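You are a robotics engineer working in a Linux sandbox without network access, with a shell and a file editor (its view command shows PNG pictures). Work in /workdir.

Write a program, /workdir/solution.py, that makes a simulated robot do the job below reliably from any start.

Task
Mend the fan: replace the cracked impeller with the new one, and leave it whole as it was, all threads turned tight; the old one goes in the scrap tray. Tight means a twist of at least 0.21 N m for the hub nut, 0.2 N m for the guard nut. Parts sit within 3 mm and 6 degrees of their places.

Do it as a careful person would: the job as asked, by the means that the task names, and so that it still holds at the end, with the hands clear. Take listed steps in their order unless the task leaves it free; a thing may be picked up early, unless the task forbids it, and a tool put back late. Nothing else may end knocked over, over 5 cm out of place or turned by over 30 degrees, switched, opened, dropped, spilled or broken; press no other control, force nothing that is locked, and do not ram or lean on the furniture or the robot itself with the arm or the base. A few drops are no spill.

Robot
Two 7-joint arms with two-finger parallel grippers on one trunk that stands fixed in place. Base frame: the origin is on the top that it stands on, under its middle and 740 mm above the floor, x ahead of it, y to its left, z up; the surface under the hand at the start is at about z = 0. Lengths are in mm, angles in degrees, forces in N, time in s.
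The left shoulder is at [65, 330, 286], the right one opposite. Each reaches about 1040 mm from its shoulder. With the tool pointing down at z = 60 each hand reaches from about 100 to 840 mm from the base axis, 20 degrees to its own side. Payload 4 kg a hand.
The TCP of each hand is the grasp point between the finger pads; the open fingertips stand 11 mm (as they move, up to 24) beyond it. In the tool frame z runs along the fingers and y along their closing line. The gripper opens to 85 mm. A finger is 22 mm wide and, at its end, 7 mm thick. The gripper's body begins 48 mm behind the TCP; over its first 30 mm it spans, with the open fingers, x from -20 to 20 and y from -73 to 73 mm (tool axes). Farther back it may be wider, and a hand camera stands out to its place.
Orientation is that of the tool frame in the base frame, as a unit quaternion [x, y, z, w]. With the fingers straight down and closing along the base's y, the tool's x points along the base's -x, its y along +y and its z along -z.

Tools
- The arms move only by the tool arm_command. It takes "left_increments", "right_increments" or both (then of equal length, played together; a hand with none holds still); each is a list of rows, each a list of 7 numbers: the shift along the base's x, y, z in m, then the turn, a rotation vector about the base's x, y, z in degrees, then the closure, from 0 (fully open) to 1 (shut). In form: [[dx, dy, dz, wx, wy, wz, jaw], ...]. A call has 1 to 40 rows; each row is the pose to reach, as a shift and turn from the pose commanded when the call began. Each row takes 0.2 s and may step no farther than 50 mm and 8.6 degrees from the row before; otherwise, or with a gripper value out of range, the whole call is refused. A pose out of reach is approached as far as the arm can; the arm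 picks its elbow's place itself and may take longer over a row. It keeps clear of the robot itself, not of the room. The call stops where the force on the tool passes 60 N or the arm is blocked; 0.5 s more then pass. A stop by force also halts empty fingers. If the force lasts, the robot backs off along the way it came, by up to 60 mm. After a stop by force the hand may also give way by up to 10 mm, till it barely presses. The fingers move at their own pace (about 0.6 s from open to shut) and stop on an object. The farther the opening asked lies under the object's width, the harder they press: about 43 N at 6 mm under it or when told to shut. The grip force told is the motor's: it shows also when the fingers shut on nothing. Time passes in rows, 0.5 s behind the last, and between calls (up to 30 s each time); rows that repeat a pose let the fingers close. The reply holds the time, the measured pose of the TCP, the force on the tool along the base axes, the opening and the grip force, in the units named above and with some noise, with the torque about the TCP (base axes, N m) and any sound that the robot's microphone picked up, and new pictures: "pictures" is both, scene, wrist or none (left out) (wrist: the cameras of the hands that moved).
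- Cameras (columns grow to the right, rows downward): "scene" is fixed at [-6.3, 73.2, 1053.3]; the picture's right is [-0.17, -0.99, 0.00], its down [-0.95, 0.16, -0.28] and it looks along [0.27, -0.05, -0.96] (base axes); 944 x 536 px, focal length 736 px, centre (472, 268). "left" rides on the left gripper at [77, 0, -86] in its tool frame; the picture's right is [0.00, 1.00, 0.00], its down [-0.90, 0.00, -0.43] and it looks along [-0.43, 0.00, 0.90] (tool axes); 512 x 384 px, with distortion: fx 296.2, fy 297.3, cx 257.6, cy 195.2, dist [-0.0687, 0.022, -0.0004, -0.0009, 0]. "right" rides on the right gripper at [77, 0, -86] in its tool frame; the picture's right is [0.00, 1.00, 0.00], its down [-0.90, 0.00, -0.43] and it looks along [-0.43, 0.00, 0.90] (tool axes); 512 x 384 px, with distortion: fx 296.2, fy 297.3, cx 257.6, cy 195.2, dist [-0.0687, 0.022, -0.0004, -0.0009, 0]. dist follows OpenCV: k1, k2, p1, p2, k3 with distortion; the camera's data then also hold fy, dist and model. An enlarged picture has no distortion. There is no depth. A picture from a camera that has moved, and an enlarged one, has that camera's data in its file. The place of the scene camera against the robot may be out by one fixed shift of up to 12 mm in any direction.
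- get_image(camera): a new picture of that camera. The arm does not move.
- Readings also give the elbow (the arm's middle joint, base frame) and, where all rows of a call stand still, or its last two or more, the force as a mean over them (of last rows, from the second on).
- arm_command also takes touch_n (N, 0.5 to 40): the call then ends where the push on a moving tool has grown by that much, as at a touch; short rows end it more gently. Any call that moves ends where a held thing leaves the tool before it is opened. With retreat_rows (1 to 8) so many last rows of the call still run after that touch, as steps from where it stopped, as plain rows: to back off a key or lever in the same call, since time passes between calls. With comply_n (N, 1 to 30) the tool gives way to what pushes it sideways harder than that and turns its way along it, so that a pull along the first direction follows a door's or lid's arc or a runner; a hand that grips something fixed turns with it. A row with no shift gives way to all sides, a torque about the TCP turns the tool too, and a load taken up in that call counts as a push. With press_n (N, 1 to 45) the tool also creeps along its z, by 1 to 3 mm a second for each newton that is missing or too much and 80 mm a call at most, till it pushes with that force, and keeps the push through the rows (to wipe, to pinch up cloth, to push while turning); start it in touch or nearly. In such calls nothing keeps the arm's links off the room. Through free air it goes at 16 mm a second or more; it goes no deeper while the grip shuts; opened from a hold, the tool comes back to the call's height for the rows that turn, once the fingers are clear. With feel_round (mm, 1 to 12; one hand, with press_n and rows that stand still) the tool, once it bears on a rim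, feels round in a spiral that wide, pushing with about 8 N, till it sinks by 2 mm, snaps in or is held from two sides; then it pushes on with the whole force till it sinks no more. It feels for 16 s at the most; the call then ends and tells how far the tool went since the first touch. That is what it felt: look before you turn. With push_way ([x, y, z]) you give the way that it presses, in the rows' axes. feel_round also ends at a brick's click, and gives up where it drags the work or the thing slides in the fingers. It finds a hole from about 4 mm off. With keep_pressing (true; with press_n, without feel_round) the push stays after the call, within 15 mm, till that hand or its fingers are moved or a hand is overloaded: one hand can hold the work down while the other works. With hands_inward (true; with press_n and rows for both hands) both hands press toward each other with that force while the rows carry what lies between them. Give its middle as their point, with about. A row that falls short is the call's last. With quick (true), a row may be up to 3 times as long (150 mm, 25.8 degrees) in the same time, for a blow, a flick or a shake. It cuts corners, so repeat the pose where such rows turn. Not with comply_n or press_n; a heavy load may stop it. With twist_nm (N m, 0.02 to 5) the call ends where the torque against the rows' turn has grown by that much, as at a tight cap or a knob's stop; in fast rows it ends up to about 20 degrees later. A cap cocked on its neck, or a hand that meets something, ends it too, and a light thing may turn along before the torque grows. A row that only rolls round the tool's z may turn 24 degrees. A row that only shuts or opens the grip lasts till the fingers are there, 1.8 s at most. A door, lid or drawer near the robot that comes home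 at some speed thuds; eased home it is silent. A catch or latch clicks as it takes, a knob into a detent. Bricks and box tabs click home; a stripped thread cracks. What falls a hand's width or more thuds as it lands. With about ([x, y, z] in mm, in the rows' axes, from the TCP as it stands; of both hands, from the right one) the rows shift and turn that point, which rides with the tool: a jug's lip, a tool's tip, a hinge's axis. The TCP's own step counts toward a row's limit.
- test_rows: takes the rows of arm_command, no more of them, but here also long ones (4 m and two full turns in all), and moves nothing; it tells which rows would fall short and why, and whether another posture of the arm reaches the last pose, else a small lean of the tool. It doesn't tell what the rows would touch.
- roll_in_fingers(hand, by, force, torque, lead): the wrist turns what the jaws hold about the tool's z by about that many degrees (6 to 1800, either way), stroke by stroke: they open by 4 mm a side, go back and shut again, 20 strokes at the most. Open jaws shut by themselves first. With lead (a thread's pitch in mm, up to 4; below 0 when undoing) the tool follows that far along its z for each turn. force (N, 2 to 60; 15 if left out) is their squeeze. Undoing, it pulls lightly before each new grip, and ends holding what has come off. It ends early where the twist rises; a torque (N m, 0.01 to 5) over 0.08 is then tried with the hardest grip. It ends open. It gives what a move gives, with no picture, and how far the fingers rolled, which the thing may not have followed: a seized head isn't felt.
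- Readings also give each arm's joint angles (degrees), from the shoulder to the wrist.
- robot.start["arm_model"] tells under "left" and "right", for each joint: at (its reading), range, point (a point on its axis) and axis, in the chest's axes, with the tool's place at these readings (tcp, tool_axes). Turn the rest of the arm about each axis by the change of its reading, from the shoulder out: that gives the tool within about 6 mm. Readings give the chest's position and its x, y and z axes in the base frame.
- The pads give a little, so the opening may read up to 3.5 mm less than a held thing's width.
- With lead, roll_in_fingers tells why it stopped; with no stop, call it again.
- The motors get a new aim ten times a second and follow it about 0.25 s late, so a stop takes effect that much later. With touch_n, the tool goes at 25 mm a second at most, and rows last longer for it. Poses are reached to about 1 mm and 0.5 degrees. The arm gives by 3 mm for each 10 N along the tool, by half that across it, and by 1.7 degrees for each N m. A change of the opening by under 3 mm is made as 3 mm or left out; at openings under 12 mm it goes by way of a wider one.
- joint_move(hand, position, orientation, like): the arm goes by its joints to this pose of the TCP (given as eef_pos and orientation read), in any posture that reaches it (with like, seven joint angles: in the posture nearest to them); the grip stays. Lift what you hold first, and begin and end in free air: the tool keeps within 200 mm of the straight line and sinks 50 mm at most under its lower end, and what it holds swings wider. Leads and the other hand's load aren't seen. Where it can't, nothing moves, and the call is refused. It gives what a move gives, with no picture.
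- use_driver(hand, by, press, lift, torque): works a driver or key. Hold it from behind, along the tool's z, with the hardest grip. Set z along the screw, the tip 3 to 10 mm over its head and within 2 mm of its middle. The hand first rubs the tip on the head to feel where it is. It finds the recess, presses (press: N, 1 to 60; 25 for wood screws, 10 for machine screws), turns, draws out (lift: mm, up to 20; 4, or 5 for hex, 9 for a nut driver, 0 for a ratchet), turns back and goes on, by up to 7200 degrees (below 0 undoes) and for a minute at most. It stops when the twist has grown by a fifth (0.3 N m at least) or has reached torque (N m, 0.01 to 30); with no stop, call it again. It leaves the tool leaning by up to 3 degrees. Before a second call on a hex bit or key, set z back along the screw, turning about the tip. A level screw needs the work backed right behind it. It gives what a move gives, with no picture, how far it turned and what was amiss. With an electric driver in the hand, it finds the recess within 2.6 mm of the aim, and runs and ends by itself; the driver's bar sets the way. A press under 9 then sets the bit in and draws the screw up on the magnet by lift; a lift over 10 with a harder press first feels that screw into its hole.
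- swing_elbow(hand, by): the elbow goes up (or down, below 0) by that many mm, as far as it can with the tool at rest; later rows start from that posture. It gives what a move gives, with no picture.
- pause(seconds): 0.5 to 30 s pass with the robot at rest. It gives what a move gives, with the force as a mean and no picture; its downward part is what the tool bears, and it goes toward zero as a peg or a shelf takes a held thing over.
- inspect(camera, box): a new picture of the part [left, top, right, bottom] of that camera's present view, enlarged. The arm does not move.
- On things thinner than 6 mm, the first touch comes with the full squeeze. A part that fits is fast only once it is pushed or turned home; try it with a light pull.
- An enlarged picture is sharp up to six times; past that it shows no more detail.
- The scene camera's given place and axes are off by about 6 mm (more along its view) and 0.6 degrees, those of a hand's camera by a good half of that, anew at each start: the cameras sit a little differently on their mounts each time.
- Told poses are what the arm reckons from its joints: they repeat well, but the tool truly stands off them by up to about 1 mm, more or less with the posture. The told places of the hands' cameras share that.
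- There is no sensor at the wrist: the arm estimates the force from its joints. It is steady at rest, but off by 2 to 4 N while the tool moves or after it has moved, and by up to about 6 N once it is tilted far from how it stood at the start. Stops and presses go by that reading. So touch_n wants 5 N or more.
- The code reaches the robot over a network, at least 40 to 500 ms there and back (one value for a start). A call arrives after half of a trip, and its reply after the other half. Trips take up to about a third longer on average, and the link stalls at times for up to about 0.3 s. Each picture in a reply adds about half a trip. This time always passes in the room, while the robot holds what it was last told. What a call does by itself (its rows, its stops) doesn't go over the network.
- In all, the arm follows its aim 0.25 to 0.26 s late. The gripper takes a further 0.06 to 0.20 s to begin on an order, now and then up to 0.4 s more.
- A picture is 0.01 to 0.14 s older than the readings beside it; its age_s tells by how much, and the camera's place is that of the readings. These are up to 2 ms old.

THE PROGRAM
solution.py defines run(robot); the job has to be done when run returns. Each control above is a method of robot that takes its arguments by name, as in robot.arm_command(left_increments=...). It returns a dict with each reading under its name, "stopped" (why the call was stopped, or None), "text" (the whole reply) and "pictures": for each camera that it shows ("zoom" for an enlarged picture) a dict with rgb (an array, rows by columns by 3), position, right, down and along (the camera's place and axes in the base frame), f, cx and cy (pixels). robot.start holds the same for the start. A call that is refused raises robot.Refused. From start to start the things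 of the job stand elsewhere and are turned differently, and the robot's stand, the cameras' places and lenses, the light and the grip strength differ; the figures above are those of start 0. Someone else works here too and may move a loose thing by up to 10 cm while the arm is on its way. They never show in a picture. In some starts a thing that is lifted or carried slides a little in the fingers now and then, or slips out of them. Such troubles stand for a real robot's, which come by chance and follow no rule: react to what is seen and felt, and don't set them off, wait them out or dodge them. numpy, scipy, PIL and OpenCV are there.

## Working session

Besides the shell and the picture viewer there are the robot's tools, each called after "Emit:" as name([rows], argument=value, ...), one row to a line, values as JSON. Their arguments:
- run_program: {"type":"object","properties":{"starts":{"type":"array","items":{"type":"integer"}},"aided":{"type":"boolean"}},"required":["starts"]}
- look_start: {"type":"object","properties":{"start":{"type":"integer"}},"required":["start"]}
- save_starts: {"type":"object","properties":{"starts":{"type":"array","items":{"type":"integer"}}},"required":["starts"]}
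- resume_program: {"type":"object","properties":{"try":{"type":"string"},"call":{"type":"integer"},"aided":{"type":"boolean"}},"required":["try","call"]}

Start 0 reads:
clock: 0.0
left_eef_pos: [354.1, 293.1, 381.1]
left_orientation: [0.0, 1.0, 0.0, 0.0]
left_ft_force: [0.1, 0.0, 0.0]
left_ft_torque: [0.02, 0.0, -0.03]
left_width: 85.1
left_finger_force: 0.0
left_joint angles: [90.5, -14.3, 67.2, 96.7, 13.1, 88.9, 155.8]
left_elbow: [70.0, 428.0, 695.0]
right_eef_pos: [368.5, -74.5, 390.6]
right_orientation: [0.0, 1.0, 0.0, 0.0]
right_ft_force: [0.0, 0.0, 0.0]
right_ft_torque: [-0.01, 0.0, -0.01]
right_width: 85.1
right_finger_force: 0.1
right_joint angles: [37.9, 11.9, -2.0, 77.6, 0.4, 90.5, 140.2]
right_elbow: [132.2, -280.9, 698.0]
chest position: [0.1, 0.1, 285.8]
chest axes: [[1.0, 0.0004, 0.0], [-0.0004, 1.0, 0.0], [0.0, 0.0, 1.0]]
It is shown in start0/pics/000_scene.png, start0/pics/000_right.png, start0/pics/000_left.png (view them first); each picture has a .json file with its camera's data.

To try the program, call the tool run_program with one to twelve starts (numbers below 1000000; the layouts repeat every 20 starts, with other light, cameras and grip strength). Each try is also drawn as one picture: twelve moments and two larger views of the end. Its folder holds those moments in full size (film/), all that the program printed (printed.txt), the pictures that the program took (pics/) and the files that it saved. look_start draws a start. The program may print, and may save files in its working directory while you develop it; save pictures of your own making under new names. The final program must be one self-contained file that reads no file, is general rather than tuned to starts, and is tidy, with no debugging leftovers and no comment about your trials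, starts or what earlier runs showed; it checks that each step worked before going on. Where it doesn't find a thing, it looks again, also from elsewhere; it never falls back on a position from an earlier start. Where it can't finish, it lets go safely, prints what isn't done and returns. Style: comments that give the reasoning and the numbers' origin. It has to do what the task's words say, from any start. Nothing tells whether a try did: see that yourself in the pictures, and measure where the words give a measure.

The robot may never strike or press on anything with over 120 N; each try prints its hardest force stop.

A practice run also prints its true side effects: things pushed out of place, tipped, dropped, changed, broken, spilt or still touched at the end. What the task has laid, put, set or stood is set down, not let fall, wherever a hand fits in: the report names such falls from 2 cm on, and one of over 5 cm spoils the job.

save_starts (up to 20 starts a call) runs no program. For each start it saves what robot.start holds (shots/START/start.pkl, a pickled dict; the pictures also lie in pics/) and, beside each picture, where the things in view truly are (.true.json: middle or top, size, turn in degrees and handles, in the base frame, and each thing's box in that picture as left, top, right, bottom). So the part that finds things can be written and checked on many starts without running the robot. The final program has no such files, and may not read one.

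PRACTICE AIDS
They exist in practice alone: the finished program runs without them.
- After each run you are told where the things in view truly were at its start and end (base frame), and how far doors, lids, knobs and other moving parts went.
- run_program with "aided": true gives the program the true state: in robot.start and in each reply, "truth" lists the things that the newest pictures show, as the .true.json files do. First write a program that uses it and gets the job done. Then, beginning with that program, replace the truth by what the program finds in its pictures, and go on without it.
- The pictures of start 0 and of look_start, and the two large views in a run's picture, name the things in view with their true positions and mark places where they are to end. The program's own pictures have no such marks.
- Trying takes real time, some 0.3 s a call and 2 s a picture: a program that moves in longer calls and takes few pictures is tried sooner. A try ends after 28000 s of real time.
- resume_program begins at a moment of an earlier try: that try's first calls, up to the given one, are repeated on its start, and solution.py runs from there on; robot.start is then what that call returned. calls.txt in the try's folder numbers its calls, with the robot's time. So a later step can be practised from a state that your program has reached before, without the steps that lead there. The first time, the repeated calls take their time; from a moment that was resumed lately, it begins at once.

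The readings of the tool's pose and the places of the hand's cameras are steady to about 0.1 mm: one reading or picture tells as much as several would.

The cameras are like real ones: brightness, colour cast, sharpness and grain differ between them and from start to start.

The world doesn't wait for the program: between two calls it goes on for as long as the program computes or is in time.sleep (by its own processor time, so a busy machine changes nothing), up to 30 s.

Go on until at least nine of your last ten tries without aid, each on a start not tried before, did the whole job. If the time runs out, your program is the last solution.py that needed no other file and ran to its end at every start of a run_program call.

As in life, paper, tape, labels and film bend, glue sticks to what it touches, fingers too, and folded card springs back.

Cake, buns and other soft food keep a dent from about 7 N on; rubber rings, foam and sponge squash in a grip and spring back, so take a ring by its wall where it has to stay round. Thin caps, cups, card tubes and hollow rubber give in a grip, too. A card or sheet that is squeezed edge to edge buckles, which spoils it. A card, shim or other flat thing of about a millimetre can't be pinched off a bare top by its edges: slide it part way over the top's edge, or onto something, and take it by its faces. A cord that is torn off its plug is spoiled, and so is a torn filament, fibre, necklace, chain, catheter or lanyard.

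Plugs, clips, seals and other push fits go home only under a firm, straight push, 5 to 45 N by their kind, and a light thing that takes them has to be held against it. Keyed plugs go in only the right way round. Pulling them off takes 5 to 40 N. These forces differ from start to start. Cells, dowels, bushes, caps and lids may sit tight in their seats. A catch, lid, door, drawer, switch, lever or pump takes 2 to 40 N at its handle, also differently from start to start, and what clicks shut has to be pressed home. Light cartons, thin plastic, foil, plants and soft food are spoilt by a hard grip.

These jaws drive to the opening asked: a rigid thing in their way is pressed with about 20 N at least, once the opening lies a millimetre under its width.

```bash
cd /workdir; ls -laR . | head -50; cat start0/pics/*.json; nproc; free -g; python3 -c "import cv2, scipy, numpy; print(cv2.__version__, scipy.__version__, numpy.__version__)"
```

```text
.:
total 16
drwxr-xr-x  4 agent agent 4096 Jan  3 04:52 .
drwxr-xr-x 22 root  root  4096 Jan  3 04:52 ..
drwxr-xr-x  2 agent agent 4096 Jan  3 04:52 pics
drwxr-xr-x  3 agent agent 4096 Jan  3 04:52 start0

./pics:
total 8
drwxr-xr-x 2 agent agent 4096 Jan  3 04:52 .
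drwxr-xr-x 4 agent agent 4096 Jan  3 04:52 ..

./start0:
total 12
drwxr-xr-x 3 agent agent 4096 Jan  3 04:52 .
drwxr-xr-x 4 agent agent 4096 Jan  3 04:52 ..
drwxr-xr-x 2 agent agent 4096 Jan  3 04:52 pics

./start0/pics:
total 1288
drwxr-xr-x 2 agent agent   4096 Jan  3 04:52 .
drwxr-xr-x 3 agent agent   4096 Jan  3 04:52 ..
-rw-r--r-- 1 agent agent    272 Jan  1  1970 000_left.json
-rw-r--r-- 1 agent agent 278304 Jan  1  1970 000_left.png
-rw-r--r-- 1 agent agent    271 Jan  1  1970 000_right.json
-rw-r--r-- 1 agent agent 292400 Jan  1  1970 000_right.png
-rw-r--r-- 1 agent agent    193 Jan  1  1970 000_scene.json
-rw-r--r-- 1 agent agent 724139 Jan  1  1970 000_scene.png
{"position": [279.6, 293.8, 467.2], "right": [-0.0004, 1.0, -0.001], "down": [0.9029, 0.0008, 0.4299], "along": [0.4299, -0.0008, -0.9029], "f": 296.2, "cx": 257.6, "cy": 195.2, "fy": 297.3, "dist": [-0.0687, 0.022, -0.0004, -0.0009, 0], "model": "radial", "age_s": 0.021}{"position": [290.6, -73.9, 475.6], "right": [-0.0006, 1.0, -0.0011], "down": [0.9033, 0.0009, 0.429], "along": [0.429, -0.0007, -0.9033], "f": 296.2, "cx": 257.6, "cy": 195.2, "fy": 297.3, "dist": [-0.0687, 0.022, -0.0004, -0.0009, 0], "model": "radial", "age_s": 0.024}{"position": [-6.3, 73.2, 1053.3], "right": [-0.1667, -0.986, 0.0], "down": [-0.9477, 0.1602, -0.2762], "along": [0.2723, -0.046, -0.9611], "f": 736.3, "cx": 472.0, "cy": 268.0, "age_s": 0.031}2
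               total        used        free      shared  buff/cache   available
Mem:               3           0           3           0           0           3
Swap:              0           0           0
4.12.0 1.16.1 2.3.5
```

View /workdir/start0/pics/000_scene.png

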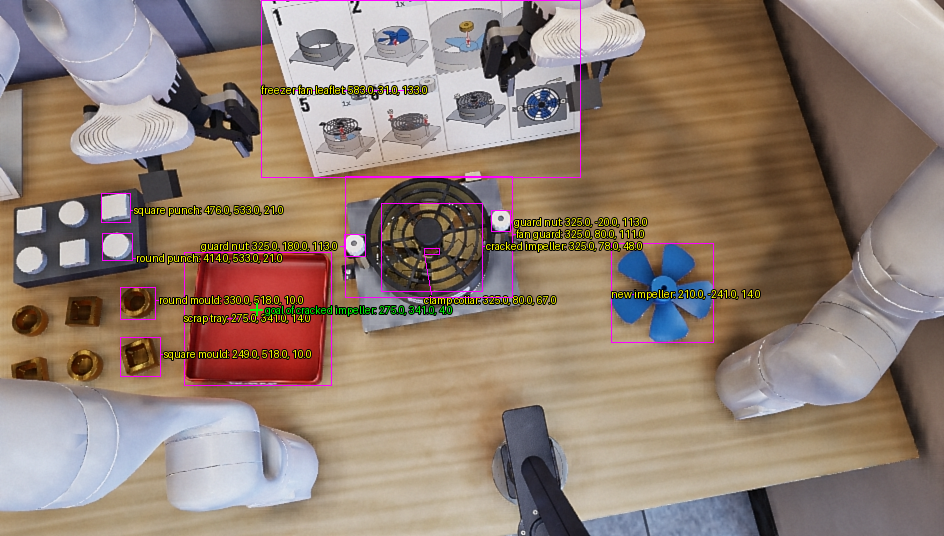

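View /workdir/start0/pics/000_right.png

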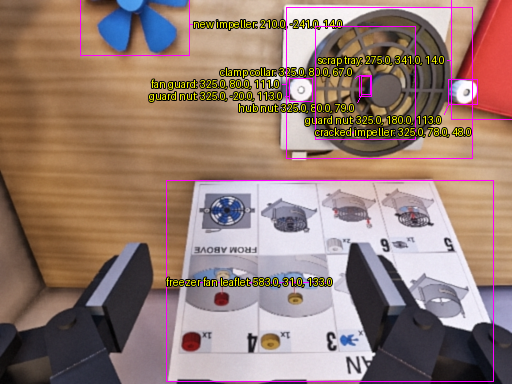

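View /workdir/start0/pics/000_left.png

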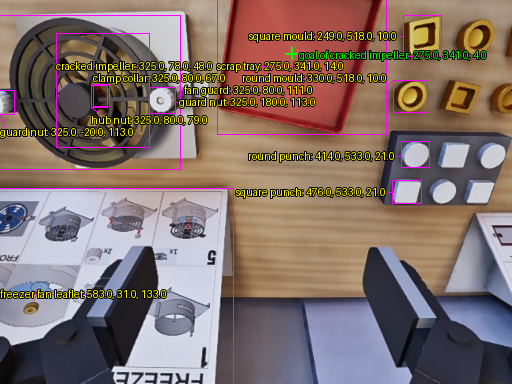

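Emit:
save_starts(starts=[0,1,2,3,4,5,6,7,8,9,10,11,12,13,14,15,16,17,18,19])

```text
shots/0: start.pkl, pics/000_scene.true.json, pics/000_right.true.json, pics/000_left.true.json
shots/1: start.pkl, pics/000_scene.true.json, pics/000_right.true.json, pics/000_left.true.json
shots/2: start.pkl, pics/000_scene.true.json, pics/000_right.true.json, pics/000_left.true.json
shots/3: start.pkl, pics/000_scene.true.json, pics/000_right.true.json, pics/000_left.true.json
shots/4: start.pkl, pics/000_scene.true.json, pics/000_right.true.json, pics/000_left.true.json
shots/5: start.pkl, pics/000_scene.true.json, pics/000_right.true.json, pics/000_left.true.json
shots/6: start.pkl, pics/000_scene.true.json, pics/000_right.true.json, pics/000_left.true.json
shots/7: start.pkl, pics/000_scene.true.json, pics/000_right.true.json, pics/000_left.true.json
shots/8: start.pkl, pics/000_scene.true.json, pics/000_right.true.json, pics/000_left.true.json
shots/9: start.pkl, pics/000_scene.true.json, pics/000_right.true.json, pics/000_left.true.json
shots/10: start.pkl, pics/000_scene.true.json, pics/000_right.true.json, pics/000_left.true.json
shots/11: start.pkl, pics/000_scene.true.json, pics/000_right.true.json, pics/000_left.true.json
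shots/12: start.pkl, pics/000_scene.true.json, pics/000_right.true.json, pics/000_left.true.json
shots/13: start.pkl, pics/000_scene.true.json, pics/000_right.true.json, pics/000_left.true.json
shots/14: start.pkl, pics/000_scene.true.json, pics/000_right.true.json, pics/000_left.true.json
shots/15: start.pkl, pics/000_scene.true.json, pics/000_right.true.json, pics/000_left.true.json
shots/16: start.pkl, pics/000_scene.true.json, pics/000_right.true.json, pics/000_left.true.json
shots/17: start.pkl, pics/000_scene.true.json, pics/000_right.true.json, pics/000_left.true.json
shots/18: start.pkl, pics/000_scene.true.json, pics/000_right.true.json, pics/000_left.true.json
shots/19: start.pkl, pics/000_scene.true.json, pics/000_right.true.json, pics/000_left.true.json
```

```bash
cd /workdir; ls shots/0 shots/0/pics; cat shots/0/pics/000_scene.true.json; echo; cat shots/0/pics/000_right.true.json; echo; python3 -c "
import pickle
d=pickle.load(open('shots/0/start.pkl','rb'))
for k,v in d.items():
    if k!='pictures': print(k,':',v)
for k,v in d['pictures'].items():
    print(k,{a:(b if a!='rgb' else b.shape) for a,b in v.items()})
"
```

```text
shots/0:
pics
start.pkl

shots/0/pics:
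000_left.json
000_left.png
000_left.true.json
000_right.json
000_right.png
000_right.true.json
000_scene.json
000_scene.png
000_scene.true.json
{"time_s": 0.0, "things": [{"name": "new impeller", "centre": [210.0, -241.0, 14.0], "size": [144.0, 148.0, 28.0], "yaw": 176.0, "tilt": 0, "foot_top_z": [0.0, 28.0], "box": [611, 243, 713, 342]}, {"name": "clamp collar", "centre": [325.0, 80.0, 67.0], "size": [28.0, 28.0, 10.0], "yaw": -90.0, "tilt": 0, "foot_top_z": [62.0, 72.0], "box": [424, 248, 439, 254]}, {"name": "fan guard", "centre": [325.0, 80.0, 111.0], "size": [229.0, 174.0, 22.0], "yaw": -90.0, "tilt": 0, "foot_top_z": [100.0, 122.0], "box": [345, 176, 512, 297]}, {"name": "hub nut", "centre": [325.0, 80.0, 79.0], "size": [28.0, 28.0, 15.0], "yaw": -90.0, "tilt": 0, "foot_top_z": [72.0, 87.0]}, {"name": "guard nut", "centre": [325.0, 180.0, 113.0], "size": [26.0, 26.0, 16.0], "yaw": -90.0, "tilt": 0, "foot_top_z": [105.0, 121.0], "box": [344, 234, 365, 256]}, {"name": "guard nut", "centre": [325.0, -20.0, 113.0], "size": [26.0, 26.0, 16.0], "yaw": -90.0, "tilt": 0, "foot_top_z": [105.0, 121.0], "box": [491, 210, 510, 231]}, {"name": "cracked impeller", "centre": [325.0, 78.0, 48.0], "size": [144.0, 148.0, 28.0], "yaw": -90.0, "tilt": 0, "foot_top_z": [34.0, 62.0], "box": [381, 203, 482, 291]}, {"name": "fan scrap", "top": [275.0, 341.0, 4.0], "size": [184.0, 184.0], "yaw": -101.0}, {"name": "freezer fan leaflet", "centre": [583.0, 31.0, 133.0], "size": [420.0, 193.0, 265.0], "yaw": -90.0, "tilt": 0, "foot_top_z": [0.0, 265.0], "box": [261, 0, 580, 177]}, {"name": "scrap tray", "centre": [275.0, 341.0, 14.0], "size": [190.0, 190.0, 28.0], "yaw": -101.0, "tilt": 0, "foot_top_z": [0.0, 28.0], "box": [184, 252, 331, 385]}, {"name": "round punch", "centre": [414.0, 533.0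, 21.0], "size": [38.0, 38.0, 38.0], "yaw": -90.0, "tilt": 0, "foot_top_z": [2.0, 40.0], "box": [102, 233, 132, 260]}, {"name": "round mould", "centre": [330.0, 518.0, 10.0], "size": [44.0, 44.0, 20.0], "yaw": -78.0, "tilt": 0, "foot_top_z": [0.0, 20.0], "box": [120, 287, 155, 319]}, {"name": "square punch", "centre": [476.0, 533.0, 21.0], "size": [36.0, 36.0, 38.0], "yaw": -90.0, "tilt": 0, "foot_top_z": [2.0, 40.0], "box": [101, 193, 130, 222]}, {"name": "square mould", "centre": [249.0, 518.0, 10.0], "size": [42.0, 42.0, 20.0], "yaw": -78.0, "tilt": 0, "foot_top_z": [0.0, 20.0], "box": [120, 337, 160, 376]}]}
{"time_s": 0.0, "things": [{"name": "new impeller", "centre": [210.0, -241.0, 14.0], "size": [144.0, 148.0, 28.0], "yaw": 176.0, "tilt": 0, "foot_top_z": [0.0, 28.0], "box": [80, -6, 189, 55]}, {"name": "clamp collar", "centre": [325.0, 80.0, 67.0], "size": [28.0, 28.0, 10.0], "yaw": -90.0, "tilt": 0, "foot_top_z": [62.0, 72.0], "box": [359, 75, 371, 96]}, {"name": "fan guard", "centre": [325.0, 80.0, 111.0], "size": [229.0, 174.0, 22.0], "yaw": -90.0, "tilt": 0, "foot_top_z": [100.0, 122.0], "box": [286, 7, 472, 158]}, {"name": "hub nut", "centre": [325.0, 80.0, 79.0], "size": [28.0, 28.0, 15.0], "yaw": -90.0, "tilt": 0, "foot_top_z": [72.0, 87.0], "box": [361, 76, 370, 94]}, {"name": "guard nut", "centre": [325.0, 180.0, 113.0], "size": [26.0, 26.0, 16.0], "yaw": -90.0, "tilt": 0, "foot_top_z": [105.0, 121.0], "box": [448, 79, 477, 104]}, {"name": "guard nut", "centre": [325.0, -20.0, 113.0], "size": [26.0, 26.0, 16.0], "yaw": -90.0, "tilt": 0, "foot_top_z": [105.0, 121.0], "box": [289, 78, 312, 101]}, {"name": "cracked impeller", "centre": [325.0, 78.0, 48.0], "size": [144.0, 148.0, 28.0], "yaw": -90.0, "tilt": 0, "foot_top_z": [34.0, 62.0], "box": [315, 26, 415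, 139]}, {"name": "fan scrap", "top": [275.0, 341.0, 4.0], "size": [184.0, 184.0], "yaw": -101.0}, {"name": "freezer fan leaflet", "centre": [583.0, 31.0, 133.0], "size": [420.0, 193.0, 265.0], "yaw": -90.0, "tilt": 0, "foot_top_z": [0.0, 265.0], "box": [166, 180, 493, 381]}, {"name": "scrap tray", "centre": [275.0, 341.0, 14.0], "size": [190.0, 190.0, 28.0], "yaw": -101.0, "tilt": 0, "foot_top_z": [0.0, 28.0], "box": [451, -2, 519, 119]}, {"name": "round punch", "centre": [414.0, 533.0, 21.0], "size": [38.0, 38.0, 38.0], "yaw": -90.0, "tilt": 0, "foot_top_z": [2.0, 40.0]}, {"name": "round mould", "centre": [330.0, 518.0, 10.0], "size": [44.0, 44.0, 20.0], "yaw": -78.0, "tilt": 0, "foot_top_z": [0.0, 20.0]}, {"name": "square punch", "centre": [476.0, 533.0, 21.0], "size": [36.0, 36.0, 38.0], "yaw": -90.0, "tilt": 0, "foot_top_z": [2.0, 40.0]}, {"name": "square mould", "centre": [249.0, 518.0, 10.0], "size": [42.0, 42.0, 20.0], "yaw": -78.0, "tilt": 0, "foot_top_z": [0.0, 20.0]}]}
stopped : None
text : clock: 0.0
left_eef_pos: [354.1, 293.1, 381.1]
left_orientation: [0.0, 1.0, 0.0, 0.0]
left_ft_force: [0.1, 0.0, 0.0]
left_ft_torque: [0.02, 0.0, -0.03]
left_width: 85.1
left_finger_force: 0.0
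left_joint angles: [90.5, -14.3, 67.2, 96.7, 13.1, 88.9, 155.8]
left_elbow: [70.0, 428.0, 695.0]
right_eef_pos: [368.5, -74.5, 390.6]
right_orientation: [0.0, 1.0, 0.0, 0.0]
right_ft_force: [0.0, 0.0, 0.0]
right_ft_torque: [-0.01, 0.0, -0.01]
right_width: 85.1
right_finger_force: 0.1
right_joint angles: [37.9, 11.9, -2.0, 77.6, 0.4, 90.5, 140.2]
right_elbow: [132.2, -280.9, 698.0]
chest position: [0.1, 0.1, 285.8]
chest axes: [[1.0, 0.0004, 0.0], [-0.0004, 1.0, 0.0], [0.0, 0.0, 1.0]]
clock : 0.0
left_eef_pos : [354.1, 293.1, 381.1]
left_orientation : [0.0, 1.0, 0.0, 0.0]
left_ft_force : [0.1, 0.0, 0.0]
left_ft_torque : [0.02, 0.0, -0.03]
left_width : 85.1
left_finger_force : 0.0
left_joint angles : [90.5, -14.3, 67.2, 96.7, 13.1, 88.9, 155.8]
left_elbow : [70.0, 428.0, 695.0]
right_eef_pos : [368.5, -74.5, 390.6]
right_orientation : [0.0, 1.0, 0.0, 0.0]
right_ft_force : [0.0, 0.0, 0.0]
right_ft_torque : [-0.01, 0.0, -0.01]
right_width : 85.1
right_finger_force : 0.1
right_joint angles : [37.9, 11.9, -2.0, 77.6, 0.4, 90.5, 140.2]
right_elbow : [132.2, -280.9, 698.0]
chest position : [0.1, 0.1, 285.8]
chest axes : [[1.0, 0.0004, 0.0], [-0.0004, 1.0, 0.0], [0.0, 0.0, 1.0]]
arm_model : {'left': {'at': [90.53, -14.27, 67.19, 96.72, 13.15, 88.91, 155.76], 'range': [[-175.0, 175.0], [-126.0, 126.0], [-175.0, 175.0], [2.0, 145.0], [-175.0, 175.0], [-117.0, 117.0], [-175.0, 175.0]], 'point': [[60.0, 330.0, -128.3], [65.4, 330.0, 0.0], [72.2, 381.7, 203.9], [70.2, 427.9, 409.3], [257.7, 336.7, 406.9], [354.2, 293.1, 404.9], [354.2, 292.9, 237.4]], 'axis': [[0.0, 0.0, -1.0], [1.0, -0.0093, 0.0], [0.0023, 0.2465, 0.9691], [0.396, 0.8897, -0.2272], [0.9117, -0.4105, -0.0185], [0.4105, 0.9118, 0.0002], [0.0005, 0.0, -1.0]], 'slides': [False, False, False, False, False, False, False],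 'tcp': [354.3, 292.9, 95.4], 'tool_axes': [[-1.0, -0.0001, -0.0005], [-0.0001, 1.0, 0.0], [0.0005, 0.0, -1.0]]}, 'right': {'at': [37.88, 11.9, -1.97, 77.65, 0.37, 90.49, 140.21], 'range': [[-175.0, 175.0], [-126.0, 126.0], [-175.0, 175.0], [2.0, 145.0], [-175.0, 175.0], [-117.0, 117.0], [-175.0, 175.0]], 'point': [[60.0, -330.0, -128.3], [63.3, -334.2, 0.0], [101.4, -312.6, 205.9], [131.6, -281.1, 411.8], [287.6, -142.8, 413.5], [368.9, -74.8, 414.4], [368.6, -74.7, 246.9]], 'axis': [[0.0, 0.0, 1.0], [-0.614, 0.7893, 0.0], [-0.1627, -0.1266, -0.9785], [-0.6402, 0.7682, 0.0071], [-0.7682, -0.6402, -0.008], [-0.6402, 0.7682, 0.0006], [0.0008, 0.0, 1.0]], 'slides': [False, False, False, False, False, False, False], 'tcp': [368.5, -74.7, 104.9], 'tool_axes': [[-1.0, -0.0002, 0.0008], [-0.0002, 1.0, 0.0], [-0.0008, 0.0, -1.0]]}}
scene {'position': array([  -6.3,   73.2, 1053.3]), 'right': array([-0.1667, -0.986 ,  0.    ]), 'down': array([-0.9477,  0.1602, -0.2762]), 'along': array([ 0.2723, -0.046 , -0.9611]), 'f': 736.3, 'cx': 472.0, 'cy': 268.0, 'age_s': 0.031, 'rgb': (536, 944, 3)}
right {'position': array([290.6, -73.9, 475.6]), 'right': array([-6.0e-04,  1.0e+00, -1.1e-03]), 'down': array([9.033e-01, 9.000e-04, 4.290e-01]), 'along': array([ 4.290e-01, -7.000e-04, -9.033e-01]), 'f': 296.2, 'cx': 257.6, 'cy': 195.2, 'fy': 297.3, 'dist': array([-0.0687,  0.022 , -0.0004, -0.0009,  0.    ]), 'model': 'radial', 'age_s': 0.024, 'rgb': (384, 512, 3)}
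left {'position': array([279.6, 293.8, 467.2]), 'right': array([-4.e-04,  1.e+00, -1.e-03]), 'down': array([9.029e-01, 8.000e-04, 4.299e-01]), 'along': array([ 4.299e-01, -8.000e-04, -9.029e-01]), 'f': 296.2, 'cx': 257.6, 'cy': 195.2, 'fy': 297.3, 'dist': array([-0.0687,  0.022 , -0.0004, -0.0009,  0.    ]), 'model': 'radial', 'age_s': 0.021, 'rgb': (384, 512, 3)}
```

```bash
cd /workdir; mkdir -p tmp; python3 -c "
import cv2, numpy as np
for g in range(4):
    ims=[cv2.imread(f'shots/{i}/pics/000_scene.png') for i in range(g*6,min(20,g*6+6))]
    for i,im in enumerate(ims): cv2.putText(im,str(g*6+i),(10,30),0,1,(0,255,0),2)
    while len(ims)<6: ims.append(ims[0]*0)
    cv2.imwrite(f'tmp/m{g}.jpg',np.vstack([np.hstack(ims[i:i+2]) for i in (0,2,4)]))
"
```

```text
(no output)
```

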